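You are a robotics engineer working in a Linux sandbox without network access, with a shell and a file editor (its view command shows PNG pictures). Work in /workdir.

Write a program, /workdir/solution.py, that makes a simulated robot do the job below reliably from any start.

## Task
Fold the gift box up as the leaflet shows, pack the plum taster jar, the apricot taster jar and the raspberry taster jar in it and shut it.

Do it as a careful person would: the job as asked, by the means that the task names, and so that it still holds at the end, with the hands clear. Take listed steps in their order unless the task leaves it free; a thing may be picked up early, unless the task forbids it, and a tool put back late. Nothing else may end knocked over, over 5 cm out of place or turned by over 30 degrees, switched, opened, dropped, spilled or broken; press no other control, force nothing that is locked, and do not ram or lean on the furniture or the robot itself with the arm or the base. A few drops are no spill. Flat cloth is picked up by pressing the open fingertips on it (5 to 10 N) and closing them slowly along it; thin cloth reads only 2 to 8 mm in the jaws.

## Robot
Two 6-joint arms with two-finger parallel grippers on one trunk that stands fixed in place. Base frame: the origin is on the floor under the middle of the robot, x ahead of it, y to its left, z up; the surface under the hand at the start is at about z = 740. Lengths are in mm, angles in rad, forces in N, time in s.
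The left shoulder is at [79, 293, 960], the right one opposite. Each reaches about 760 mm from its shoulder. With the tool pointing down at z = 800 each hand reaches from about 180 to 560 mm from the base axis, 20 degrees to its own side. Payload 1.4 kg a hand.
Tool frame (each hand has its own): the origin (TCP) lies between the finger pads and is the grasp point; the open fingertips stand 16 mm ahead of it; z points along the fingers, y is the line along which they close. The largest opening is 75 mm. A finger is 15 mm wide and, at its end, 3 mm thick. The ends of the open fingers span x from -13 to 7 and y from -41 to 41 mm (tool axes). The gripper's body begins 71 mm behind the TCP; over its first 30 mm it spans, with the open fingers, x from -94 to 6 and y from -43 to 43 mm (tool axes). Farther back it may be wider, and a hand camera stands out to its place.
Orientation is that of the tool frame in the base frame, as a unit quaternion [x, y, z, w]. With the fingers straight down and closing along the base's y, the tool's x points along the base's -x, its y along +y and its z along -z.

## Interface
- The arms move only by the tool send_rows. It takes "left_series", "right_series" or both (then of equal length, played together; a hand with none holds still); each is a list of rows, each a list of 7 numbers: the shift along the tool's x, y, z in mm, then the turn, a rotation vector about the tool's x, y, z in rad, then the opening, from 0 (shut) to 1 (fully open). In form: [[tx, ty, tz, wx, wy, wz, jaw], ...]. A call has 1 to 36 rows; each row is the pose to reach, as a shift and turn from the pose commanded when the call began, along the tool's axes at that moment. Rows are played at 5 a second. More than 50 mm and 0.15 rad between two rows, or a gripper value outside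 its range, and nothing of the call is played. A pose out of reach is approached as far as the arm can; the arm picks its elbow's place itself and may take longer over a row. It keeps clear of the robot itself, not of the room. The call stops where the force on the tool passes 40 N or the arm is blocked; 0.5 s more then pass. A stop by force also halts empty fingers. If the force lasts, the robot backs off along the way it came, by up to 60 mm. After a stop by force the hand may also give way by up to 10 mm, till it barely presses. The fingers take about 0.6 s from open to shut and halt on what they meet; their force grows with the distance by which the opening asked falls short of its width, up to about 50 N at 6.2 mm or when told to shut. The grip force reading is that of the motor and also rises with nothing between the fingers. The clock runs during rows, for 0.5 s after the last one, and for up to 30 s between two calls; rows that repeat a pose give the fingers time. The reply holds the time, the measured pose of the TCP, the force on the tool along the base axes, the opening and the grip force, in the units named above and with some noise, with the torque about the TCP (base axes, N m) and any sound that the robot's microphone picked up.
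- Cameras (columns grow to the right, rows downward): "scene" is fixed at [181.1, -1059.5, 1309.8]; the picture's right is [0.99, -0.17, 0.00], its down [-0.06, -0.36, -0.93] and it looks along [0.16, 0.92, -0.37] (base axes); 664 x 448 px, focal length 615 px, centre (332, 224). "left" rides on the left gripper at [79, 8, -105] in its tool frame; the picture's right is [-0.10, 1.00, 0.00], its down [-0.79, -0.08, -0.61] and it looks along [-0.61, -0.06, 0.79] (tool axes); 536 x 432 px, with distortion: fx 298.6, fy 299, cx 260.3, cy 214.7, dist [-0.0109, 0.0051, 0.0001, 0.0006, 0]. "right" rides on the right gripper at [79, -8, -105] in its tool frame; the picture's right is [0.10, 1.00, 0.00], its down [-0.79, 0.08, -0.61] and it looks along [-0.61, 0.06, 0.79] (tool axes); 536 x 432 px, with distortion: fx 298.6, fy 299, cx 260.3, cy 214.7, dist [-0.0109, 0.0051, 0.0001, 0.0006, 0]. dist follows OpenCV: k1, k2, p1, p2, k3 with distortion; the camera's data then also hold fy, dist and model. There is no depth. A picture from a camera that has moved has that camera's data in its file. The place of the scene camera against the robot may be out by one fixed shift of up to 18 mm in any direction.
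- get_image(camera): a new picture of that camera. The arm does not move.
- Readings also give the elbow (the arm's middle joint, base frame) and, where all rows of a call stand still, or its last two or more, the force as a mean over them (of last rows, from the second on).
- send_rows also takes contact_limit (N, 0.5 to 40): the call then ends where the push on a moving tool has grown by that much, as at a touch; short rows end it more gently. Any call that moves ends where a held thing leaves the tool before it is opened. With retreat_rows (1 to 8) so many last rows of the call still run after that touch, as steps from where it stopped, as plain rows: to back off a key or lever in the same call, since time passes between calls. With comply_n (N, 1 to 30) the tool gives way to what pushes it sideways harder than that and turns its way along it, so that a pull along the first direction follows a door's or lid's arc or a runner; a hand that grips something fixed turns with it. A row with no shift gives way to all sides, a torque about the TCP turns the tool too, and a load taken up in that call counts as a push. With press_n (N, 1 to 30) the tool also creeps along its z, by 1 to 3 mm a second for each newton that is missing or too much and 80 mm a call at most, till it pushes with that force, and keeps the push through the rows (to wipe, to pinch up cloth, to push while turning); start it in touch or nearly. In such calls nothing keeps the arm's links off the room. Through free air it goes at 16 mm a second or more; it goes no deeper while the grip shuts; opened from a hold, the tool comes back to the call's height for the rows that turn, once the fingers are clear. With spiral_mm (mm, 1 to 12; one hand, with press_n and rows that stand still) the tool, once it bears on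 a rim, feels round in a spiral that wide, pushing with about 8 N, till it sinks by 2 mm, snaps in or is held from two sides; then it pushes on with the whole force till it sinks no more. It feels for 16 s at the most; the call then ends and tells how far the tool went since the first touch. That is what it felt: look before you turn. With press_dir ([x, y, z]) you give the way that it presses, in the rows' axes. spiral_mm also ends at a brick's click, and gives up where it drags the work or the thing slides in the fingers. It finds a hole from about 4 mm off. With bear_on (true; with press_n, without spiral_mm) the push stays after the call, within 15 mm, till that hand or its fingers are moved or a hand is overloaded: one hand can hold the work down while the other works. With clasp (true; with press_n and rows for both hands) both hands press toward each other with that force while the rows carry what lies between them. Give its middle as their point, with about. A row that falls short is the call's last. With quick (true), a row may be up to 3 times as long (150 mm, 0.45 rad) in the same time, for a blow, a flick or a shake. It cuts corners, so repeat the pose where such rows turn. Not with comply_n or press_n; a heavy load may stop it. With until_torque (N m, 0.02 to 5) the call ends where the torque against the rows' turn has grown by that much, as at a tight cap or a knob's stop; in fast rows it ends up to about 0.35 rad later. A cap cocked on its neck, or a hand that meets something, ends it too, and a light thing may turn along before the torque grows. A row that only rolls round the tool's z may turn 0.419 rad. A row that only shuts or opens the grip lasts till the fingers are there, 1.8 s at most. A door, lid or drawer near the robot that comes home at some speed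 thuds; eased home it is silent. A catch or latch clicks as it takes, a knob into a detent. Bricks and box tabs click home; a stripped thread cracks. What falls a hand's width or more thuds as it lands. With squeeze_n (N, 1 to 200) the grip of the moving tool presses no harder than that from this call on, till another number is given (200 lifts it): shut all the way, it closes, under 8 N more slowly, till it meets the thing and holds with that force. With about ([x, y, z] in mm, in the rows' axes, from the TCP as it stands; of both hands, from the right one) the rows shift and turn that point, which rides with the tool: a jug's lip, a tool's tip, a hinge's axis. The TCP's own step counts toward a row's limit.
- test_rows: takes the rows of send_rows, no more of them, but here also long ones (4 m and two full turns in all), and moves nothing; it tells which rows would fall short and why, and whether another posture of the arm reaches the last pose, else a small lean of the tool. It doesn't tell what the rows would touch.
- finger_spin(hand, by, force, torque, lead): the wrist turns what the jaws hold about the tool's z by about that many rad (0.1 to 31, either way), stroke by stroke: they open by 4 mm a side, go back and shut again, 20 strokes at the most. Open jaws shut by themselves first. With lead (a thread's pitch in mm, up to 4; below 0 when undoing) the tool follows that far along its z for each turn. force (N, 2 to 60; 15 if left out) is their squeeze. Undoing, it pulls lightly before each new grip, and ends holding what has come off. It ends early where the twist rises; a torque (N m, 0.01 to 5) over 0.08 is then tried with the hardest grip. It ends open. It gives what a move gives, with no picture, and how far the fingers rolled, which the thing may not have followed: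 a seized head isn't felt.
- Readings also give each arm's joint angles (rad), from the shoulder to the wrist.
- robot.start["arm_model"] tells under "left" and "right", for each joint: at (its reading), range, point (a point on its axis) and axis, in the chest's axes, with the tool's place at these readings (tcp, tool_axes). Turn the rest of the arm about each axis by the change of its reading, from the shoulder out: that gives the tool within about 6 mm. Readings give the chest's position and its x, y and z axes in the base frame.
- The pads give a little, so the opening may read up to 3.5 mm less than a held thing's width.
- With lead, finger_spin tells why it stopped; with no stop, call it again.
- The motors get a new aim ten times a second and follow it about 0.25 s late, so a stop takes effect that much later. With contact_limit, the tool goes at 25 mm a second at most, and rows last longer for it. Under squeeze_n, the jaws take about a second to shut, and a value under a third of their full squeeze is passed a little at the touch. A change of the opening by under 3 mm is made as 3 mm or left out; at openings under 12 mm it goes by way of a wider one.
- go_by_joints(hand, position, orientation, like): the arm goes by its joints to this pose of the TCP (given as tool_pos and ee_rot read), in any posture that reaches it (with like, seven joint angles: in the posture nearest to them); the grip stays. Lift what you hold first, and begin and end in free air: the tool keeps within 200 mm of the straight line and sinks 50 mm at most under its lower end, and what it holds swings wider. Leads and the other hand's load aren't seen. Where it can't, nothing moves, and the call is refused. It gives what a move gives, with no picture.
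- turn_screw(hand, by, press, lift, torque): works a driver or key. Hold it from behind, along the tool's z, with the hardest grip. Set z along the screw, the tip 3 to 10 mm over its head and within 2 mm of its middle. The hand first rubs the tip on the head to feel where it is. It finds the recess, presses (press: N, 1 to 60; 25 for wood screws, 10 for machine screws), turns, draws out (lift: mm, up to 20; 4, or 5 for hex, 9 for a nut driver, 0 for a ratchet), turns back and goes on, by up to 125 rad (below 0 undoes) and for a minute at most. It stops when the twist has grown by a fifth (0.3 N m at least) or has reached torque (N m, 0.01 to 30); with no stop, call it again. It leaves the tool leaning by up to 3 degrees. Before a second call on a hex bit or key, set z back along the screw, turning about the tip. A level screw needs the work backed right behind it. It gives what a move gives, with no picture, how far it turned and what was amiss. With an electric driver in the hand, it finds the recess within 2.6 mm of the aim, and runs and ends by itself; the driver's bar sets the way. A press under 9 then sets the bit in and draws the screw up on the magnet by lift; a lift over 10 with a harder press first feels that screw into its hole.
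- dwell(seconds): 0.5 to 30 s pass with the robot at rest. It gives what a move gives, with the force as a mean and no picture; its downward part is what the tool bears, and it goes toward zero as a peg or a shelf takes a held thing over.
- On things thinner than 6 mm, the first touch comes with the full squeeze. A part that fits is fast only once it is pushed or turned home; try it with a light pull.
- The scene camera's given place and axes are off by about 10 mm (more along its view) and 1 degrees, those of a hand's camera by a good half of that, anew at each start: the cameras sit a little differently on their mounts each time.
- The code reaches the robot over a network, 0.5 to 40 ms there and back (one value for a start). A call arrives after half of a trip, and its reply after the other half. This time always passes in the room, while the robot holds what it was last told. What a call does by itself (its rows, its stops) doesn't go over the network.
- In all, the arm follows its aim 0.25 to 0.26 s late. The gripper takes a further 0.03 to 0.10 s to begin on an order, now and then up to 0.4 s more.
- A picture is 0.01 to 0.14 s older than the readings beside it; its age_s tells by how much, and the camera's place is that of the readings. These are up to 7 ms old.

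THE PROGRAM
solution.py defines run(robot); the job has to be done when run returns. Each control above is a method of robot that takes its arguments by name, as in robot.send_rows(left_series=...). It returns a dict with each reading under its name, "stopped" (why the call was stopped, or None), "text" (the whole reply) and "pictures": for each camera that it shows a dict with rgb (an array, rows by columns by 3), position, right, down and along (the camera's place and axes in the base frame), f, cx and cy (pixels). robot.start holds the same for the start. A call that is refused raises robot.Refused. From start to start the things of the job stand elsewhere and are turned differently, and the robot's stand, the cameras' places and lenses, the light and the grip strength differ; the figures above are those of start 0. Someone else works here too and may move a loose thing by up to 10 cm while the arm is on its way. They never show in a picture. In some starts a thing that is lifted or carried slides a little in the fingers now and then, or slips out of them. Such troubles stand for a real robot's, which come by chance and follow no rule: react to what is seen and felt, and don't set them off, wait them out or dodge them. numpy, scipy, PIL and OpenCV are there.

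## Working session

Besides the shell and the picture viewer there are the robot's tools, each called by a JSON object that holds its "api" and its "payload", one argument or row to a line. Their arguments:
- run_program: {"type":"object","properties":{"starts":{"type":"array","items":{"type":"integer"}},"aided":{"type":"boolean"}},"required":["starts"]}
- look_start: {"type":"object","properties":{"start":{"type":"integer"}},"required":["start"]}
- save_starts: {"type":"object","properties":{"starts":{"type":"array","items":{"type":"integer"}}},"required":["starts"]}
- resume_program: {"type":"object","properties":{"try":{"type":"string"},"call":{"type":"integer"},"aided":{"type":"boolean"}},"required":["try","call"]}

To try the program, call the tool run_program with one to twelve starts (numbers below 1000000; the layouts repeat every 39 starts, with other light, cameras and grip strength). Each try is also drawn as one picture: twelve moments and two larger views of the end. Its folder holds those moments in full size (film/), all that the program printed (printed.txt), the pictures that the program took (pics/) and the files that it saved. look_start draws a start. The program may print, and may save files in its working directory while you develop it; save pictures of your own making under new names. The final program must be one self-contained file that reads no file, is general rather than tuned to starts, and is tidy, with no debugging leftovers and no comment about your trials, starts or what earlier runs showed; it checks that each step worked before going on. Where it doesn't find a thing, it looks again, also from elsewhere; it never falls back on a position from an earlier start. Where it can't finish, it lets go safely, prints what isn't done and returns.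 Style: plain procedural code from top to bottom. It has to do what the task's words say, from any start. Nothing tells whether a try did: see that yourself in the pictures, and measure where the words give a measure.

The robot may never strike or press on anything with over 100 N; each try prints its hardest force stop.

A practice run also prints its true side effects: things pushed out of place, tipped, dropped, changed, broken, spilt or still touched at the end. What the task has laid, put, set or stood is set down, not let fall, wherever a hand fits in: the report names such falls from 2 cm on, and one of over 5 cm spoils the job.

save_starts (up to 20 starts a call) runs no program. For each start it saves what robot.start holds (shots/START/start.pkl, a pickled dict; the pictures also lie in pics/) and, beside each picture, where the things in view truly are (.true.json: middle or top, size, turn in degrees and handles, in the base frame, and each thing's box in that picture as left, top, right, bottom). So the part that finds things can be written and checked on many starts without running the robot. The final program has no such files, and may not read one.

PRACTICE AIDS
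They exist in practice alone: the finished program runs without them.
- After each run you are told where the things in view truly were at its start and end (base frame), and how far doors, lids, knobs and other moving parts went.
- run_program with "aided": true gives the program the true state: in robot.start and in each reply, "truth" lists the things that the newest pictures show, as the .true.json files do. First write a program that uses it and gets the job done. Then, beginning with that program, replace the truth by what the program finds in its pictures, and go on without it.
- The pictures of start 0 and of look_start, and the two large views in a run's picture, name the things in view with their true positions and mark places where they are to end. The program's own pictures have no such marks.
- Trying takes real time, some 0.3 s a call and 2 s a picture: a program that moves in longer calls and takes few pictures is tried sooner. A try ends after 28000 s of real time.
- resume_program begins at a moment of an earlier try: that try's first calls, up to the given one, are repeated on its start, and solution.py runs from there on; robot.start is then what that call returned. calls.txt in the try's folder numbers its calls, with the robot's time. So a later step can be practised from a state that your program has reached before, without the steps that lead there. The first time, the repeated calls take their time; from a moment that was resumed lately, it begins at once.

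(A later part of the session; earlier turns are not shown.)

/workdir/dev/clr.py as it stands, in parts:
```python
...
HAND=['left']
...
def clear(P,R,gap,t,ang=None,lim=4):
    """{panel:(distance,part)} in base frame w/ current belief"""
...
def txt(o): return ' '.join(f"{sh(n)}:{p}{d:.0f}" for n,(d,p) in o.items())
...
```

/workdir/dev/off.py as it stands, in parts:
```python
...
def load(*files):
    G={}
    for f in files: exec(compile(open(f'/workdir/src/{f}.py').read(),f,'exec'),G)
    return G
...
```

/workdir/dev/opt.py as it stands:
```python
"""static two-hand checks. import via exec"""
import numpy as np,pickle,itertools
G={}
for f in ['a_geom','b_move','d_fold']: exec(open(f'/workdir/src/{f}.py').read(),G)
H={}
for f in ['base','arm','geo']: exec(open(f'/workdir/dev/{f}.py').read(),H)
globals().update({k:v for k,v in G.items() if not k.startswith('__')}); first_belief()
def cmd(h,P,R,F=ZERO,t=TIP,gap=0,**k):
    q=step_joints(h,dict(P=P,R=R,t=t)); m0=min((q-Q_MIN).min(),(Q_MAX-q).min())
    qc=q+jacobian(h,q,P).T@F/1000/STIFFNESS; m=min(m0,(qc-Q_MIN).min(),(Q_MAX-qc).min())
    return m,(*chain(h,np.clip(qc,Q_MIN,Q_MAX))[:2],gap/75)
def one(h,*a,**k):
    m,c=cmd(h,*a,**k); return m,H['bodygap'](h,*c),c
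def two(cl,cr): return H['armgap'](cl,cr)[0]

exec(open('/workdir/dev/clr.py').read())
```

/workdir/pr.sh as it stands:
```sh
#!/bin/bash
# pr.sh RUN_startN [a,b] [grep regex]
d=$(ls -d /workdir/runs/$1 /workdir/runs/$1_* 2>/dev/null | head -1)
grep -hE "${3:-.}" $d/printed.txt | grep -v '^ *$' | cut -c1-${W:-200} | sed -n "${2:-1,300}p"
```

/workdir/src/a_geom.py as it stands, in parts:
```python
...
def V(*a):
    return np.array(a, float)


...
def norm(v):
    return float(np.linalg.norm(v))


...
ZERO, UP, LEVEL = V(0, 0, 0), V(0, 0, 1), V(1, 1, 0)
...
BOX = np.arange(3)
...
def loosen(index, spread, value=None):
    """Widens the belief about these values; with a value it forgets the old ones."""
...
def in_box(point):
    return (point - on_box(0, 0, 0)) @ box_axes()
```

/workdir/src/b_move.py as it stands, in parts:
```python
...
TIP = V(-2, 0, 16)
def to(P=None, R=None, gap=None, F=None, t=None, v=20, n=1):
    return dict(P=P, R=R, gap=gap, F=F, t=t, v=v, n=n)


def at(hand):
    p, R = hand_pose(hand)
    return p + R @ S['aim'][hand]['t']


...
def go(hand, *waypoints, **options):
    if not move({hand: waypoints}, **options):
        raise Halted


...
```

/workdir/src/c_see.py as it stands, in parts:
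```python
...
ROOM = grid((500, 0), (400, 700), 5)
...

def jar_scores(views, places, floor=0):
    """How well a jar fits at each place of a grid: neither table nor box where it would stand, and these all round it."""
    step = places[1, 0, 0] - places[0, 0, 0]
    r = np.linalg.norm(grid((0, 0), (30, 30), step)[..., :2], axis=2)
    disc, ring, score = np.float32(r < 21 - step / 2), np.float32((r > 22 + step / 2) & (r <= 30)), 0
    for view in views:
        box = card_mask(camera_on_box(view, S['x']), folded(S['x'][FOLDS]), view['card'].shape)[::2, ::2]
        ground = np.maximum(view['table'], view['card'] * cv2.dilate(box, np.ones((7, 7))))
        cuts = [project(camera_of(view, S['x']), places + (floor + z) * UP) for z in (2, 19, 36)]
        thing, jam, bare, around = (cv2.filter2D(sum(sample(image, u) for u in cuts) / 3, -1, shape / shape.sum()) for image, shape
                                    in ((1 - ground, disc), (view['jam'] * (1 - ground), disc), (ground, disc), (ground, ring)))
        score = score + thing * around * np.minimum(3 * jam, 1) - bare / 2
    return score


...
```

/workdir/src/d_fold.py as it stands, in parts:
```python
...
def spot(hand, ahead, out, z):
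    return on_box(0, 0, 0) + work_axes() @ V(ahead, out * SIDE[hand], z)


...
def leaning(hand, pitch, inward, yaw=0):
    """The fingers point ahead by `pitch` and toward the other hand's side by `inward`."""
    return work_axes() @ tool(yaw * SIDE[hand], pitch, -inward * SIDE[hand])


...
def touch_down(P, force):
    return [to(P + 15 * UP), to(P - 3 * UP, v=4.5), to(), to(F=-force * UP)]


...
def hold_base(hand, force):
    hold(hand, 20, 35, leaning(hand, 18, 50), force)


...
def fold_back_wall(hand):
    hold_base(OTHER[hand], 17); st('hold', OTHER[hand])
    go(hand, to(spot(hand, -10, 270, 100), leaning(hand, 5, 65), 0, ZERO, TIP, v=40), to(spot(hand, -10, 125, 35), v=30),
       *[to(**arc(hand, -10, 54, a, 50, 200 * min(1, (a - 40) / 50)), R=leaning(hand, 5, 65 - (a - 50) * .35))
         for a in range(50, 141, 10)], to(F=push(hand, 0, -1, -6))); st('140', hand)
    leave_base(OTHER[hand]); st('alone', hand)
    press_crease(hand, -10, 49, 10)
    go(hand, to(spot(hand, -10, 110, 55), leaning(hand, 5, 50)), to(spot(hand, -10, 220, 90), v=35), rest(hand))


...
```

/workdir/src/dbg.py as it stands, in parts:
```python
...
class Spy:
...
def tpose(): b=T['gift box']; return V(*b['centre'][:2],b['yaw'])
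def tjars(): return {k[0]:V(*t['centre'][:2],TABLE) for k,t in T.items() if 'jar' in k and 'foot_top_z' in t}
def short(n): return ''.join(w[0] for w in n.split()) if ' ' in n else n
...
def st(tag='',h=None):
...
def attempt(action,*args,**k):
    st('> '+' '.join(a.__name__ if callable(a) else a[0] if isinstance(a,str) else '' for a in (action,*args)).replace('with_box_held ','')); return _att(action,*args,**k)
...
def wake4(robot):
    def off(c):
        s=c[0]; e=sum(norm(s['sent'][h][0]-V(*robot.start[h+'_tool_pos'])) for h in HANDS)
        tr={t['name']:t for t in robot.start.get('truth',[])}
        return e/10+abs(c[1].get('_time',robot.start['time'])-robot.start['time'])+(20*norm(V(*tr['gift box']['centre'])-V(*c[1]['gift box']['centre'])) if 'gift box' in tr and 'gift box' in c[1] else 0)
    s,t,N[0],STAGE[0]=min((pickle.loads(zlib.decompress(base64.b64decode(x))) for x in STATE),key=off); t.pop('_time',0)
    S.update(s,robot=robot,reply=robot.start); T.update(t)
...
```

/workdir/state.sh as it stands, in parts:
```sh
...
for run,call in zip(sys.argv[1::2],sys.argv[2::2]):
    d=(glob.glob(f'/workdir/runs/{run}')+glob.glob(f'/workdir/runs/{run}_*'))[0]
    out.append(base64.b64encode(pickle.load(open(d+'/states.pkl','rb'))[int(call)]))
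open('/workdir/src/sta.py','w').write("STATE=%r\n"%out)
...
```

View /tmp/a.jpg

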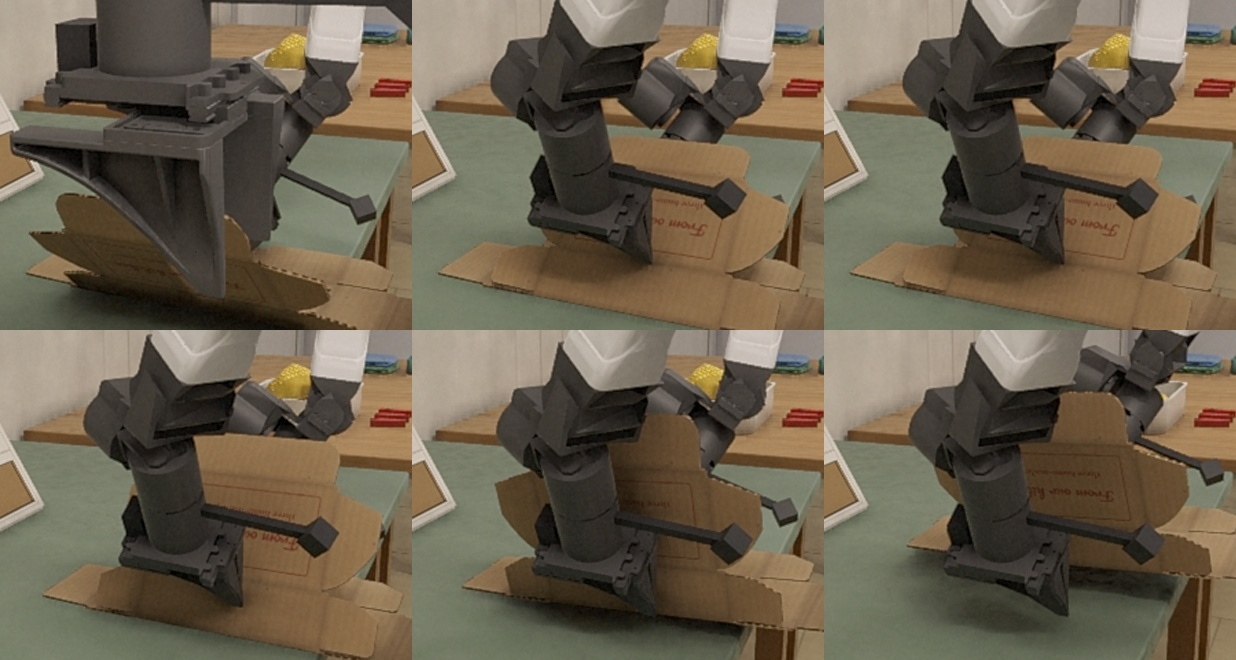

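```bash
cd /workdir; cat > src/x15.py <<'E'
def job(robot):
    wake4(robot); hand='left'; o='right'
    for pitch, lean in ((5,50),(0,50),(5,42),(10,50),(18,50)):
        R=leaning(o,pitch,lean)
        go(o, to(spot(o,20,35,83), R, 0, ZERO, TIP, v=45))
        for force in (12,14,17,20,23,26):
            b0=tpose()
            go(o, *touch_down(spot(o,20,35,3), force), to(n=8)); z=in_box(at(o))[2]
            go(o, to(F=ZERO), to(spot(o, 20, 50, 14)), to())
            d=norm((tpose()-b0)[:2]); print(pitch,lean,force,f'z{z:.1f} moved {d:.0f}')
            if d>6:
                go(o, to(spot(o,20,45,6),leaning(o,5,0),n=8), to(spot(o,20,45,60)), to()); st('freed',o)
                break
        loosen(BOX,V(2,2,.7),tpose())
        go(o, to(spot(o,20,60,80)))
E
./mk2 dbg sta x15
```

```text
(no output)
```

{"api": "resume_program", "payload": {
  "try": "068_start2",
  "call": 126,
  "aided": true
}}

```text
start 2: the program ran to its end; ended at 373 s after 57 calls; force stops 0; side effects: none; picture: runs/070_start2/film.png
truly, at the start (base frame, mm): gift box middle [417.0, -24.0, 741.0], turned -61.0 degrees; plum taster jar middle [490.0, 249.0, 758.0], turned -83.0 degrees; gift box inside top [420.0, -22.0, 743.0], turned -61.0 degrees; apricot taster jar middle [570.0, 197.0, 758.0], turned -153.0 degrees; raspberry taster jar middle [475.0, -300.0, 758.0], turned -170.0 degrees; gift box left inner wall middle [325.0, 139.0, 741.0], turned to 0.0 degrees (shut 90.0, open 0.0); gift box left wall top middle [340.0, 112.0, 741.0], turned to 0.0 degrees (shut 90.0, open 0.0); gift box left outer wall middle [355.0, 85.0, 741.0], turned to -0.0 degrees (shut 90.0, open 0.0); gift box left back ear middle [428.0, 118.0, 741.0], turned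 to 0.0 degrees (shut 90.0, open 0.0); gift box left front ear middle [289.0, 39.0, 741.0], turned to -0.0 degrees (shut 90.0, open 0.0); gift box left lid wing middle [506.0, 149.0, 741.0], turned to 0.0 degrees (shut 90.0, open 0.0); gift box front wall middle [346.0, -64.0, 741.0], turned to 0.0 degrees (shut 90.0, open 0.0); gift box right front ear middle [405.0, -167.0, 741.0], turned to -0.0 degrees (shut 90.0, open 0.0); gift box back wall middle [488.0, 16.0, 741.0], turned to -0.0 degrees (shut 90.0, open 0.0); gift box lid middle [558.0, 55.0, 741.0], turned to -0.0 degrees (shut 90.0, open 0.0); gift box right outer wall middle [479.0, -134.0, 741.0], turned to -0.0 degrees (shut 90.0, open 0.0)
truly, at the end (base frame, mm): gift box middle [370.0, -88.0, 741.0], turned -3.0 degrees; gift box inside top [370.0, -84.0, 743.0], turned -3.0 degrees; raspberry taster jar middle [474.0, -420.0, 758.0], turned 175.0 degrees; gift box front wall middle [367.0, -169.0, 747.0], turned to 10.9 degrees (shut 90.0, open 0.0); gift box right front ear middle [485.0, -173.0, 747.0], turned to 1.2 degrees (shut 90.0, open 0.0); gift box back wall middle [374.0, -13.0, 759.0], turned to 39.6 degrees (shut 90.0, open 0.0); gift box right outer wall middle [496.0, -94.0, 742.0], turned to 0.8 degrees (shut 90.0, open 0.0); gift box left front ear middle [248.0, -163.0, 747.0], turned to 0.2 degrees (shut 90.0, open 0.0); gift box left outer wall middle [244.0, -83.0, 741.0], turned to -1.3 degrees (shut 90.0, open 0.0); gift box right wall top middle [527.0, -95.0, 742.0], turned to 0.9 degrees (shut 90.0, open 0.0); gift box right back ear middle [492.0, -20.0, 758.0], turned to 0.7 degrees (shut 90.0, open 0.0); gift box lid middle [376.0, 48.0, 810.0], turned to 0.1 degrees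 (shut 90.0, open 0.0); gift box left back ear middle [255.0, -9.0, 758.0], turned to 0.4 degrees (shut 90.0, open 0.0); gift box left wall top middle [214.0, -81.0, 740.0], turned to -0.1 degrees (shut 90.0, open 0.0); gift box right inner wall middle [557.0, -97.0, 744.0], turned to 0.7 degrees (shut 90.0, open 0.0); gift box right lid wing middle [483.0, 44.0, 811.0], turned to 0.6 degrees (shut 90.0, open 0.0)
truly, parts that move: gift box left inner wall turns from 90 (shut) to 0 (open) degrees: 0 at the start, -0.1 to 0 on the way, -0.1 at the end; gift box left wall top turns from 90 (shut) to 0 (open) degrees: 0 at the start, -0.1 to 0 on the way, -0.1 at the end; gift box left outer wall turns from 90 (shut) to 0 (open) degrees: -0 at the start, -1.3 to -0 on the way, -1.3 at the end; gift box left back ear turns from 90 (shut) to 0 (open) degrees: 0 at the start, 0 to 0.4 on the way, 0.4 at the end; gift box left front ear turns from 90 (shut) to 0 (open) degrees: -0 at the start, -0 to 0.2 on the way, 0.2 at the end; gift box left lid wing turns from 90 (shut) to 0 (open) degrees: 0 at the start, 0 to 0.4 on the way, 0.4 at the end; gift box front wall turns from 90 (shut) to 0 (open) degrees: 0 at the start, 0 to 10.9 on the way, 10.9 at the end; gift box right front ear turns from 90 (shut) to 0 (open) degrees: -0 at the start, -0 to 1.3 on the way, 1.2 at the end
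```

```bash
cd /workdir; ./pr.sh 070_start2
```

```text
5 50 12 z-0.4 moved 0
5 50 14 z-0.7 moved 0
5 50 17 z-1.2 moved 0
5 50 20 z-2.6 moved 15
#136 freed r tip[20 -43 59] err[0 2 -1] op0 box=[380 -55 -4] front=11 back=41 tuck=16 rjar=[474 -420 758] pjar=[494 425 758] ajar=[400 487 758]
0 50 12 z-0.5 moved 1
0 50 14 z-1.0 moved 0
0 50 17 z-1.6 moved 0
0 50 20 z-2.1 moved 0
0 50 23 z-3.3 moved 0
0 50 26 z-4.5 moved 0
5 42 12 z-0.4 moved 1
5 42 14 z-0.6 moved 1
5 42 17 z-1.1 moved 0
5 42 20 z-1.8 moved 0
5 42 23 z-3.2 moved 0
5 42 26 z-6.6 moved 0
10 50 12 z0.1 moved 1
10 50 14 z-0.4 moved 0
10 50 17 z-2.0 moved 16
#173 freed r tip[20 -46 61] err[0 -1 1] op0 box=[374 -71 -4]
18 50 12 z0.5 moved 1
18 50 14 z-0.1 moved 1
18 50 17 z-1.5 moved 18
#182 freed r tip[20 -46 58] err[0 -1 -2] op0 box=[370 -88 -3]
#183 end real=212
```

```bash
cd /workdir; sed -i 's/for pitch, lean in ((5,50),(0,50),(5,42),(10,50),(18,50)):/for pitch, lean in ((-4,46),(3,46),(6,46),(12,32),(23,42),(22,12),(30,15)):/; s/for force in (12,14,17,20,23,26):/for force in (15,18,21,24):/' src/x15.py; ./mk2 dbg sta x15
```

```text
(no output)
```

{"api": "resume_program", "payload": {
  "try": "068_start2",
  "call": 126,
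  "aided": true
}}

```text
start 2: the program crashed; ended at 388 s after 62 calls; force stops 0; side effects: gift box is still touched; picture: runs/071_start2/film.png
truly, at the start (base frame, mm): gift box middle [417.0, -24.0, 741.0], turned -61.0 degrees; plum taster jar middle [490.0, 249.0, 758.0], turned -83.0 degrees; gift box inside top [420.0, -22.0, 743.0], turned -61.0 degrees; apricot taster jar middle [570.0, 197.0, 758.0], turned -153.0 degrees; raspberry taster jar middle [475.0, -300.0, 758.0], turned -170.0 degrees; gift box left inner wall middle [325.0, 139.0, 741.0], turned to 0.0 degrees (shut 90.0, open 0.0); gift box left wall top middle [340.0, 112.0, 741.0], turned to 0.0 degrees (shut 90.0, open 0.0); gift box left outer wall middle [355.0, 85.0, 741.0], turned to -0.0 degrees (shut 90.0, open 0.0); gift box left back ear middle [428.0, 118.0, 741.0], turned to 0.0 degrees (shut 90.0, open 0.0); gift box left front ear middle [289.0, 39.0, 741.0], turned to -0.0 degrees (shut 90.0, open 0.0); gift box left lid wing middle [506.0, 149.0, 741.0], turned to 0.0 degrees (shut 90.0, open 0.0); gift box front wall middle [346.0, -64.0, 741.0], turned to 0.0 degrees (shut 90.0, open 0.0); gift box right front ear middle [405.0, -167.0, 741.0], turned to -0.0 degrees (shut 90.0, open 0.0); gift box back wall middle [488.0, 16.0, 741.0], turned to -0.0 degrees (shut 90.0, open 0.0); gift box lid middle [558.0, 55.0, 741.0], turned to -0.0 degrees (shut 90.0, open 0.0); gift box right outer wall middle [479.0, -134.0, 741.0], turned to -0.0 degrees (shut 90.0, open 0.0)
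truly, at the end (base frame, mm): gift box middle [395.0, -65.0, 741.0], turned -2.0 degrees; gift box inside top [396.0, -61.0, 743.0], turned -2.0 degrees; raspberry taster jar middle [474.0, -420.0, 758.0], turned 175.0 degrees; gift box front wall middle [392.0, -146.0, 747.0], turned to 10.9 degrees (shut 90.0, open 0.0); gift box back wall middle [398.0, 11.0, 759.0], turned to 38.3 degrees (shut 90.0, open 0.0); gift box left front ear middle [274.0, -140.0, 747.0], turned to 0.2 degrees (shut 90.0, open 0.0); gift box right front ear middle [511.0, -149.0, 747.0], turned to 0.6 degrees (shut 90.0, open 0.0); gift box left outer wall middle [269.0, -60.0, 741.0], turned to 0.0 degrees (shut 90.0, open 0.0); gift box right outer wall middle [521.0, -70.0, 742.0], turned to 0.2 degrees (shut 90.0, open 0.0); gift box left wall top middle [239.0, -59.0, 742.0], turned to -0.1 degrees (shut 90.0, open 0.0); gift box left back ear middle [280.0, 14.0, 758.0], turned to 0.4 degrees (shut 90.0, open 0.0); gift box right wall top middle [552.0, -71.0, 742.0], turned to 0.6 degrees (shut 90.0, open 0.0); gift box right back ear middle [517.0, 4.0, 758.0], turned to 0.7 degrees (shut 90.0, open 0.0); gift box lid middle [401.0, 73.0, 808.0], turned to -0.1 degrees (shut 90.0, open 0.0); gift box left inner wall middle [208.0, -58.0, 741.0], turned to -0.1 degrees (shut 90.0, open 0.0); gift box right inner wall middle [582.0, -73.0, 742.0], turned to 0.3 degrees (shut 90.0, open 0.0)
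truly, parts that move: gift box left inner wall turns from 90 (shut) to 0 (open) degrees: 0 at the start, -0.1 to 0 on the way, -0.1 at the end; gift box left wall top turns from 90 (shut) to 0 (open) degrees: 0 at the start, -0.1 to 0 on the way, -0.1 at the end; gift box left outer wall turns from 90 (shut) to 0 (open) degrees: -0 at the start, -0.8 to -0 on the way, 0 at the end; gift box left back ear turns from 90 (shut) to 0 (open) degrees: 0 at the start, 0 to 0.4 on the way, 0.4 at the end; gift box left front ear turns from 90 (shut) to 0 (open) degrees: -0 at the start, -0 to 0.2 on the way, 0.2 at the end; gift box left lid wing turns from 90 (shut) to 0 (open) degrees: 0 at the start, 0 to 0.4 on the way, 0.4 at the end; gift box front wall turns from 90 (shut) to 0 (open) degrees: 0 at the start, 0 to 10.9 on the way, 10.9 at the end; gift box right front ear turns from 90 (shut) to 0 (open) degrees: -0 at the start, -0 to 0.7 on the way, 0.6 at the end
                                                                                                                                                                                                                                                                                                                                                                                                                                                                                                                                                                                                                                                                                                                                                                                                                                                                                                                                                                                                                                                                                                                                                                                                                                                                                                                                                                                                                                                                          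                                                                                                                                                                                                                                                                                                                                                                                                                                                                                                              
Traceback (most recent call last):
  File "solution.py", line 1586, in run
    try: job(Spy(robot))
         ~~~^^^^^^^^^^^^
  File "solution.py", line 1611, in job
    go(o, *touch_down(spot(o,20,35,3), force), to(n=8)); z=in_box(at(o))[2]
    ~~^^^^^^^^^^^^^^^^^^^^^^^^^^^^^^^^^^^^^^^^^^^^^^^^^
  File "solution.py", line 354, in go
    raise Halted
<run_path>.Halted
```

```bash
cd /workdir; ./pr.sh 071_start2 | grep -v freed | paste -sd'|'
```

```text
(no output)
```

```bash
cd /workdir; python3 - <<'E'
exec(open('dev/opt.py').read())
S=G['S']
for x in (360,385,420):
  S['x'][:3]=x,-55,0
  for pitch,lean,out in ((5,50,35),(1,46,35),(1,44,35),(1,42,35),(1,42,40),(1,44,30)):
    P=spot('right',20,out,3); R=leaning('right',pitch,lean)
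    m,b,c=one('right',P,R,-14*UP); HAND[0]='right'
    print(x,pitch,lean,out,round(m,2),round(b),'|'.join(txt(clear(P,R,0,TIP,{'front':11,'back':a,'tuck':16},lim=14)) for a in (125,140,146)))
E
```

```text
360 5 50 35 0.71 87 base:tip--1 front:tip-4 table:tip--0|base:tip--1 front:tip-4 lid:body12 tuck:body2 rw:body14 table:tip--0|base:tip--1 front:tip-4 lid:body2 tuck:body-1 rw:body8 table:tip--0
360 1 46 35 0.76 99 base:tip--1 front:tip-5 table:tip-0|base:tip--1 front:tip-5 lid:body6 tuck:wrist-2 rw:body6 table:tip-0|base:tip--1 front:tip-5 lid:body-1 tuck:wrist-1 rw:body1 table:tip-0
360 1 44 35 0.8 99 base:tip--1 front:tip-6 table:tip-0|base:tip--1 front:tip-6 lid:body3 tuck:wrist-1 rw:body3 table:tip-0|base:tip--1 front:tip-6 lid:body2 tuck:body-2 rw:body2 table:tip-0
360 1 42 35 0.83 99 base:tip--1 front:tip-6 table:tip-0|base:tip--1 front:tip-6 lid:body-0 tuck:body-1 rw:body-0 table:tip-0|base:tip--1 front:tip-6 lid:fing+0 tuck:wrist-0 rw:body1 table:tip-0
360 1 42 40 0.83 99 base:tip--1 front:tip-3 table:tip-0|base:tip--1 front:tip-3 lid:body3 tuck:body-2 rw:body3 table:tip-0|base:tip--1 front:tip-3 lid:body2 tuck:cam-0 rw:body3 table:tip-0
360 1 44 30 0.8 98 base:tip--1 front:fing-8 table:tip-0|base:tip--1 front:fing-8 lid:body-1 tuck:body-1 rw:body-1 table:tip-0|base:tip--1 front:fing-8 lid:fing+0 tuck:wrist-0 rw:body1 table:tip-0
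385 5 50 35 0.71 111 base:tip--1 front:tip-4 table:tip--0|base:tip--1 front:tip-4 lid:body12 tuck:body2 rw:body14 table:tip--0|base:tip--1 front:tip-4 lid:body2 tuck:body-1 rw:body8 table:tip--0
385 1 46 35 0.76 123 base:tip--1 front:tip-5 table:tip-0|base:tip--1 front:tip-5 lid:body6 tuck:wrist-2 rw:body6 table:tip-0|base:tip--1 front:tip-5 lid:body-1 tuck:wrist-1 rw:body1 table:tip-0
385 1 44 35 0.79 123 base:tip--1 front:tip-6 table:tip-0|base:tip--1 front:tip-6 lid:body3 tuck:wrist-1 rw:body3 table:tip-0|base:tip--1 front:tip-6 lid:body2 tuck:body-2 rw:body2 table:tip-0
385 1 42 35 0.83 123 base:tip--1 front:tip-6 table:tip-0|base:tip--1 front:tip-6 lid:body-0 tuck:body-1 rw:body-0 table:tip-0|base:tip--1 front:tip-6 lid:fing+0 tuck:wrist-0 rw:body1 table:tip-0
385 1 42 40 0.83 123 base:tip--1 front:tip-3 table:tip-0|base:tip--1 front:tip-3 lid:body3 tuck:body-2 rw:body3 table:tip-0|base:tip--1 front:tip-3 lid:body2 tuck:cam-0 rw:body3 table:tip-0
385 1 44 30 0.8 123 base:tip--1 front:fing-8 table:tip-0|base:tip--1 front:fing-8 lid:body-1 tuck:body-1 rw:body-1 table:tip-0|base:tip--1 front:fing-8 lid:fing+0 tuck:wrist-0 rw:body1 table:tip-0
420 5 50 35 0.7 144 base:tip--1 front:tip-4 table:tip--0|base:tip--1 front:tip-4 lid:body12 tuck:body2 rw:body14 table:tip--0|base:tip--1 front:tip-4 lid:body2 tuck:body-1 rw:body8 table:tip--0
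420 1 46 35 0.75 157 base:tip--1 front:tip-5 table:tip-0|base:tip--1 front:tip-5 lid:body6 tuck:wrist-2 rw:body6 table:tip-0|base:tip--1 front:tip-5 lid:body-1 tuck:wrist-1 rw:body1 table:tip-0
420 1 44 35 0.79 157 base:tip--1 front:tip-6 table:tip-0|base:tip--1 front:tip-6 lid:body3 tuck:wrist-1 rw:body3 table:tip-0|base:tip--1 front:tip-6 lid:body2 tuck:body-2 rw:body2 table:tip-0
420 1 42 35 0.83 157 base:tip--1 front:tip-6 table:tip-0|base:tip--1 front:tip-6 lid:body-0 tuck:body-1 rw:body-0 table:tip-0|base:tip--1 front:tip-6 lid:fing+0 tuck:wrist-0 rw:body1 table:tip-0
420 1 42 40 0.82 157 base:tip--1 front:tip-3 table:tip-0|base:tip--1 front:tip-3 lid:body3 tuck:body-2 rw:body3 table:tip-0|base:tip--1 front:tip-3 lid:body2 tuck:cam-0 rw:body3 table:tip-0
420 1 44 30 0.79 156 base:tip--1 front:fing-8 table:tip-0|base:tip--1 front:fing-8 lid:body-1 tuck:body-1 rw:body-1 table:tip-0|base:tip--1 front:fing-8 lid:fing+0 tuck:wrist-0 rw:body1 table:tip-0
```

```bash
cd /workdir
sed -i 's/leaning(hand, 18, 50), force)/leaning(hand, 1, 50), force)/; s/hold_base(OTHER\[hand\], 17)/hold_base(OTHER[hand], 14)/' src/d_fold.py
cat > src/x15.py <<'E'
def job(robot):
    wake4(robot); hand='left'
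    attempt(fold_back_wall, hand, expect={'back': 83, 'lid': 2, 'tuck': 15, 'left back ear': -10, 'right back ear': -10})
E
./mk2 dbg sta x15; ./pr.sh 068_start5; cat dev/off.py
```

```text
#0 === find_everything t=0 real=0 box=[291 11 -26] pjar=[253 357 758] ajar=[428 345 758] rjar=[393 -235 758]
#10 seen 632 de[-1.9 2.4 -0.2] |
#10 === clear_the_room t=8 real=13
#14 jars [390 -235]e3 [425 350]e6 [665 -70]e318
#17 jar [392 -233 740] [390 -235 740]
#19 picked r tip[198 -177 33] err[-3 -2 -2] op42 rjar=[393 -234 759]
#20 carried r tip[280 -347 32] err[-2 -3 -1] op42 rjar=[392 -424 759]t1
#27 jars [425 350]e6 [390 -420]e4 [670 -85]e438 rjar=[392 -424 758]
#30 jar [428 353 740] [425 350 740]
#32 picked l tip[-28 365 34] err[-3 -1 -1] op42 ajar=[428 347 759]
#33 carried l tip[-60 424 35] err[-2 0 2] op42 ajar=[427 415 758]
#40 jars [425 420]e5 [390 -420]e4 [670 -85]e438
#43 jar None [670 -85 740]
#49 jars [425 420]e5 [390 -420]e4 [670 -85]e438
#52 jar None [670 -85 740]
#58 jars [425 420]e5 [390 -420]e4 [670 -85]e438
#61 jar None [670 -85 740]
#67 jars [425 420]e5 [390 -420]e4 [670 -80]e442
#70 jar None [670 -80 740]
#76 jars [425 420]e5 [390 -420]e4 [665 -70]e447
#79 jar None [665 -70 740]
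#85 jars [425 420]e5 [390 -420]e4 [670 -85]e438
#88 jar None [670 -85 740]
Not done: finding the three jars and setting them aside, placing the blank, raising the front and back walls, turning the box, folding the ears in, rolling the side walls over, packing the jars, foldi
#91 end real=156
"""offline helpers: load src + shots"""
import numpy as np,pickle,json,cv2,sys,time,glob
def load(*files):
    G={}
    for f in files: exec(compile(open(f'/workdir/src/{f}.py').read(),f,'exec'),G)
    return G
def shot(s):
    st=pickle.load(open(f'/workdir/shots/{s}/start.pkl','rb')); T={}
    for c in ['scene','left','right']:
        for t in json.load(open(f'/workdir/shots/{s}/pics/000_{c}.true.json'))['things']: T[t['name']]=t
    return st,T
class Still:
    def __init__(s,st): s.start=st
np.set_printoptions(precision=1,suppress=True,linewidth=200)
```

{"api": "resume_program", "payload": {
  "try": "068_start2",
  "call": 126,
  "aided": true
}}

```text
start 2: the program ran to its end; ended at 240 s after 11 calls; force stops 0; side effects: none; picture: runs/072_start2/film.png
truly, at the start (base frame, mm): gift box middle [417.0, -24.0, 741.0], turned -61.0 degrees; plum taster jar middle [490.0, 249.0, 758.0], turned -83.0 degrees; gift box inside top [420.0, -22.0, 743.0], turned -61.0 degrees; apricot taster jar middle [570.0, 197.0, 758.0], turned -153.0 degrees; raspberry taster jar middle [475.0, -300.0, 758.0], turned -170.0 degrees; gift box left inner wall middle [325.0, 139.0, 741.0], turned to 0.0 degrees (shut 90.0, open 0.0); gift box left wall top middle [340.0, 112.0, 741.0], turned to 0.0 degrees (shut 90.0, open 0.0); gift box left outer wall middle [355.0, 85.0, 741.0], turned to -0.0 degrees (shut 90.0, open 0.0); gift box left back ear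 middle [428.0, 118.0, 741.0], turned to 0.0 degrees (shut 90.0, open 0.0); gift box left front ear middle [289.0, 39.0, 741.0], turned to -0.0 degrees (shut 90.0, open 0.0); gift box left lid wing middle [506.0, 149.0, 741.0], turned to 0.0 degrees (shut 90.0, open 0.0); gift box front wall middle [346.0, -64.0, 741.0], turned to 0.0 degrees (shut 90.0, open 0.0); gift box right front ear middle [405.0, -167.0, 741.0], turned to -0.0 degrees (shut 90.0, open 0.0); gift box back wall middle [488.0, 16.0, 741.0], turned to -0.0 degrees (shut 90.0, open 0.0); gift box lid middle [558.0, 55.0, 741.0], turned to -0.0 degrees (shut 90.0, open 0.0); gift box right outer wall middle [479.0, -134.0, 741.0], turned to -0.0 degrees (shut 90.0, open 0.0)
truly, at the end (base frame, mm): gift box middle [384.0, -42.0, 742.0], turned -3.0 degrees; gift box inside top [384.0, -38.0, 743.0], turned -3.0 degrees; raspberry taster jar middle [474.0, -420.0, 758.0], turned 175.0 degrees; gift box left front ear middle [261.0, -115.0, 747.0], turned to 0.2 degrees (shut 90.0, open 0.0); gift box front wall middle [380.0, -123.0, 747.0], turned to 10.8 degrees (shut 90.0, open 0.0); gift box left lid wing middle [280.0, 25.0, 850.0], turned to 0.4 degrees (shut 90.0, open 0.0); gift box tuck flap middle [387.0, 17.0, 924.0], turned to 16.2 degrees (shut 90.0, open 0.0); gift box lid middle [387.0, 19.0, 849.0], turned to 0.3 degrees (shut 90.0, open 0.0); gift box left outer wall middle [258.0, -35.0, 741.0], turned to -0.1 degrees (shut 90.0, open 0.0); gift box left back ear middle [270.0, 26.0, 767.0], turned to -14.1 degrees (shut 90.0, open 0.0); gift box left wall top middle [227.0, -34.0, 741.0], turned to -0.0 degrees (shut 90.0, open 0.0); gift box left inner wall middle [197.0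, -32.0, 741.0], turned to -0.0 degrees (shut 90.0, open 0.0); gift box back wall middle [387.0, 14.0, 769.0], turned to 86.0 degrees (shut 90.0, open 0.0); gift box right lid wing middle [494.0, 13.0, 850.0], turned to 0.7 degrees (shut 90.0, open 0.0); gift box right outer wall middle [510.0, -49.0, 742.0], turned to 0.1 degrees (shut 90.0, open 0.0); gift box right back ear middle [505.0, 13.0, 767.0], turned to -14.1 degrees (shut 90.0, open 0.0)
truly, parts that move: gift box left inner wall turns from 90 (shut) to 0 (open) degrees: 0 at the start, 0 to 0 on the way, -0 at the end; gift box left wall top turns from 90 (shut) to 0 (open) degrees: 0 at the start, 0 to 0 on the way, -0 at the end; gift box left outer wall turns from 90 (shut) to 0 (open) degrees: -0 at the start, -0.3 to -0 on the way, -0.1 at the end; gift box left back ear turns from 90 (shut) to 0 (open) degrees: 0 at the start, -29 to 0.4 on the way, -14.1 at the end; gift box left front ear turns from 90 (shut) to 0 (open) degrees: -0 at the start, -0 to 0.2 on the way, 0.2 at the end; gift box left lid wing turns from 90 (shut) to 0 (open) degrees: 0 at the start, 0 to 0.4 on the way, 0.4 at the end; gift box front wall turns from 90 (shut) to 0 (open) degrees: 0 at the start, 0 to 10.8 on the way, 10.8 at the end; gift box right front ear turns from 90 (shut) to 0 (open) degrees: -0 at the start, -0 to 0.2 on the way, 0.2 at the end
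```

```bash
cd /workdir; ./pr.sh 072_start2; ls runs/068_start5/pics | grep png | tr '\n' ' '
```

```text
#126 > fold_back_wall l box=[384 -41 -3] front=11 back=43 tuck=16 rjar=[474 -420 758] pjar=[494 425 758] ajar=[400 487 758]
#127 hold r tip[19 -34 -1] err[-1 1 -1] op0
#128 140 l tip[-10 18 38] err[0 1 3] op0 back=138 lbe=-5 rbe=-5
#129 alone l tip[-10 17 37] err[0 0 2] op0 lbe=-7 rbe=-7
#130 pressed l tip[-15 14 22] err[-5 2 -3] op0 back=150 lbe=-29 rbe=-29
#136 seen 518 de[1.6 -4.4 -0.2] tuck-4 | box=[384 -42 -3] back=86 lbe=-14 rbe=-14
#137 end real=46
000_left.png 000_right.png 000_scene.png 004_scene.png 005_left.png 006_right.png 008_scene.png 009_left.png 010_right.png 012_scene.png 013_left.png 014_right.png 017_right.png 028_scene.png 029_left.png 030_right.png 033_left.png 044_scene.png 045_left.png 046_right.png 049_right.png 055_scene.png 056_left.png 057_right.png 060_right.png 066_scene.png 067_left.png 068_right.png 071_right.png 077_scene.png 078_left.png 079_right.png 082_right.png 088_scene.png 089_left.png 090_right.png 093_right.png 099_scene.png 100_left.png 101_right.png 104_right.png 
```

```bash
cd /workdir; cat > mont.py <<'E'
"""montage of a run's pics: mont.py RUN H name[:x0,y0,x1,y1] ... (name = glob or index)"""
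import sys,glob,cv2,numpy as np
d=(glob.glob(f'/workdir/runs/{sys.argv[1]}')+glob.glob(f'/workdir/runs/{sys.argv[1]}_*'))[0]; ims=[]; H=int(sys.argv[2])
for a in sys.argv[3:]:
    n,*c=a.split(':'); fs=sorted(glob.glob(d+'/pics/*.png')); f=fs[int(n)] if n.lstrip('-').isdigit() else (glob.glob(d+'/'+n)+glob.glob(d+'/pics/'+n+'*.png')+glob.glob(d+'/film/'+n+'*.png'))[0]
    im=cv2.imread(f)
    if c: x0,y0,x1,y1=map(int,c[0].split(',')); im=im[y0:y1,x0:x1]
    im=cv2.resize(im,None,fx=H/im.shape[0],fy=H/im.shape[0],interpolation=cv2.INTER_CUBIC)[:H]
    ims.append(np.clip(255*(im/255.)**.7,0,255).astype(np.uint8))
rows=[[]]
for im in ims:
    if sum(i.shape[1] for i in rows[-1])+im.shape[1]>1400: rows.append([])
    rows[-1].append(im)
rows=[np.hstack(r) for r in rows]; W=max(r.shape[1] for r in rows)
cv2.imwrite('/tmp/a.jpg',np.vstack([np.pad(r,((0,0),(0,W-r.shape[1]),(0,0))) for r in rows]))
E
python3 mont.py 068_start5 330 000_scene 012_scene 013_left 014_right 009_left; python3 - <<'E'
import pickle,numpy as np
A=pickle.load(open('/workdir/dev/shots.pkl','rb'))
print(len(A))
for s in A: print(s[0],int(s[1]['near']),int(s[1]['far']),' '.join(f"({p[0]:.0f},{p[1]:.0f})" for p in s[3].values()),end=' | ')
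E
```

```text
39
0 190 665 (383,301) (292,261) (445,-259) | 1 185 645 (287,446) (366,535) (297,-209) | 2 280 765 (490,249) (570,197) (475,-300) | 3 185 590 (407,353) (526,339) (252,-133) | 4 275 755 (454,348) (548,247) (674,-299) | 5 140 605 (253,357) (428,345) (393,-235) | 6 285 765 (627,166) (533,279) (410,-346) | 7 240 750 (453,370) (570,417) (465,-207) | 8 235 765 (348,143) (376,395) (509,-373) | 9 275 740 (388,314) (622,114) (583,-256) | 10 145 630 (291,211) (475,266) (398,-356) | 11 145 580 (352,360) (446,369) (352,-202) | 12 270 760 (461,290) (370,122) (526,-329) | 13 285 710 (462,177) (533,252) (390,-498) | 14 285 635 (437,495) (659,343) (436,-190) | 15 190 640 (459,230) (273,214) (384,-344) | 16 185 630 (261,333) (544,278) (526,-225) | 17 190 630 (534,294) (459,232) (475,-264) | 18 285 740 (458,190) (532,312) (411,-425) | 19 330 610 (439,356) (630,378) (529,-187) | 20 230 675 (320,6) (312,215) (486,-422) | 21 230 760 (507,150) (637,168) (512,-241) | 22 210 575 (379,276) (502,172) (386,-404) | 23 285 795 (623,267) (436,318) (493,-247) | 24 280 765 (592,340) (401,281) (366,-273) | 25 210 595 (318,306) (486,361) (453,-220) | 26 235 740 (540,127) (583,247) (465,-379) | 27 145 580 (324,496) (528,341) (429,-124) | 28 240 735 (327,460) (355,375) (458,-277) | 29 140 600 (290,290) (431,185) (385,-362) | 30 195 695 (354,234) (522,267) (396,-315) | 31 190 705 (373,407) (270,380) (385,-181) | 32 185 700 (387,252) (263,243) (456,-250) | 33 210 650 (253,248) (494,197) (358,-406) | 34 195 710 (364,439) (486,360) (434,-131) | 35 190 665 (412,280) (545,277) (400,-353) | 36 285 745 (380,319) (539,273) (374,-215) | 37 185 685 (379,389) (299,341) (309,-150) | 38 230 670 (382,175) (366,306) (463,-377) | 
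```

View /tmp/a.jpg

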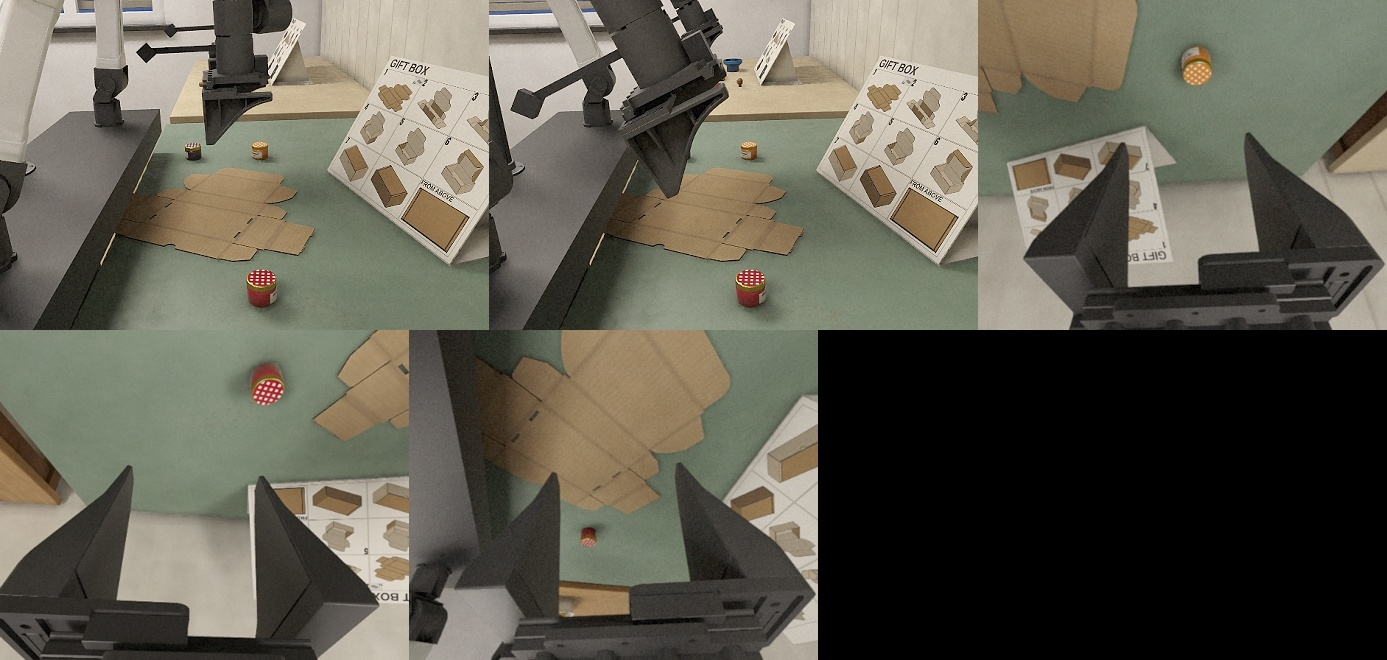

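```bash
cd /workdir; cat > dev/jarlog.py <<'E'
exec(open('/workdir/dev/off.py').read())
import zlib
G=load('a_geom','b_move','c_see'); S=G['S']; V=G['V']
for run in sys.argv[1:]:
  for d in sorted(glob.glob(f'/workdir/runs/{run}_*')):
    L=pickle.load(open(d+'/log.pkl','rb')); ST=pickle.load(open(d+'/states.pkl','rb')); out=[]
    for e in [e for e in L if e['kind']=='jars'][:3]:
        k=min(ST,key=lambda k:abs(k-e['n'])+100*(k<11)); S.update(pickle.loads(zlib.decompress(ST[k]))[0]); S.update(e['S'])
        views=[dict(G['colours'](v['rgb']),**v) for v in e['views']]; ROOM=G['ROOM']
        tj=[V(*t['centre'][:2],740) for k,t in e['truth'].items() if 'jar' in k and 'foot_top_z' in t]
        sc=[G['jar_scores']([v],ROOM) for v in views]
        outside=(np.abs(G['in_box'](ROOM))>V(120,76,1)).any(2)
        tot=sum(sc)*(ROOM[...,0]>S['near']+10)*(S['room']>0)*outside; s=''
        for j in tj:
            m=np.linalg.norm(ROOM-j,axis=2); i=np.argmax(tot*(m<15)); s+=f" {tot.ravel()[i]:.1f}"+'('+' '.join(f"{x.ravel()[i]:.1f}" for x in sc).replace('0.','.')+f")r{S['room'].ravel()[i]:.0f}"; tot[m<60]=0
        i=tot.argmax(); s+=f" FALSE {tot.max():.2f}"+(f" r{S['room'].ravel()[i]:.0f}" if tot.max()>.15 else '')
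        out.append(s)
    print(d[-8:],out[0],'...',out[-1].split('FALSE')[1])
E
python3 dev/jarlog.py 068 059
```

```text
8_start0  0.6(-.0 .6 -.0)r287 0.5(.5 .0 .0)r375 1.1(.5 -.0 .6)r332 FALSE 0.39 r5 ...  0.41 r5
8_start1  0.6(.6 .0 .0)r397 0.9(.5 .4 .0)r371 0.5(.5 -.0 .0)r384 FALSE 0.47 r5 ...  0.46 r5
_start19  1.1(.5 .6 .0)r404 0.8(.4 .4 .0)r214 1.1(.6 -.0 .5)r370 FALSE 0.15 ...  0.15
8_start2  0.9(.5 .4 .0)r314 0.7(.2 .5 .0)r227 1.0(.4 -.0 .5)r293 FALSE 0.14 ...  0.17 r20
_start22  1.2(.6 .6 .0)r226 0.8(.3 .5 .0)r82 1.1(.5 -.0 .6)r315 FALSE 0.24 r5 ...  0.22 r5
8_start3  1.2(.6 .6 .0)r292 0.8(.3 .5 -.0)r175 0.6(.6 .0 .0)r490 FALSE 0.18 r245 ...  0.20 r5
8_start5  0.0(.0 -.0 -.0)r386 1.0(.5 .5 .0)r207 1.2(.6 -.0 .6)r315 FALSE 0.32 r5 ...  0.30 r5
8_start7  1.2(.6 .6 -.0)r335 1.0(.5 .5 .0)r239 1.0(.5 .0 .5)r310 FALSE 0.27 r5 ...  0.26 r5
9_start0  0.7(.0 .6 .0)r287 0.5(.5 -.0 -.0)r375 1.1(.5 .0 .6)r332 FALSE 0.43 r5 ...  0.41 r5
9_start1  0.6(.6 .0 -.0)r397 0.9(.5 .4 .0)r371 0.5(.5 -.0 .0)r384 FALSE 0.45 r5 ...  0.43 r5
_start19  1.0(.5 .5 .0)r404 0.8(.4 .4 .0)r214 1.1(.6 -.0 .5)r370 FALSE 0.14 ...  0.14
_start22  1.2(.6 .6 -.0)r222 0.8(.3 .4 -.0)r82 1.1(.5 .0 .6)r315 FALSE 0.24 r5 ...  0.23 r5
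9_start4  1.2(.6 .6 .0)r405 1.0(.6 .5 .0)r289 0.8(.4 -.0 .4)r178 FALSE 0.21 r365 ...  0.21 r365
9_start7  1.2(.6 .6 .0)r333 1.0(.5 .4 .0)r239 1.0(.4 -.0 .5)r306 FALSE 0.26 r5 ...  0.26 r5
```

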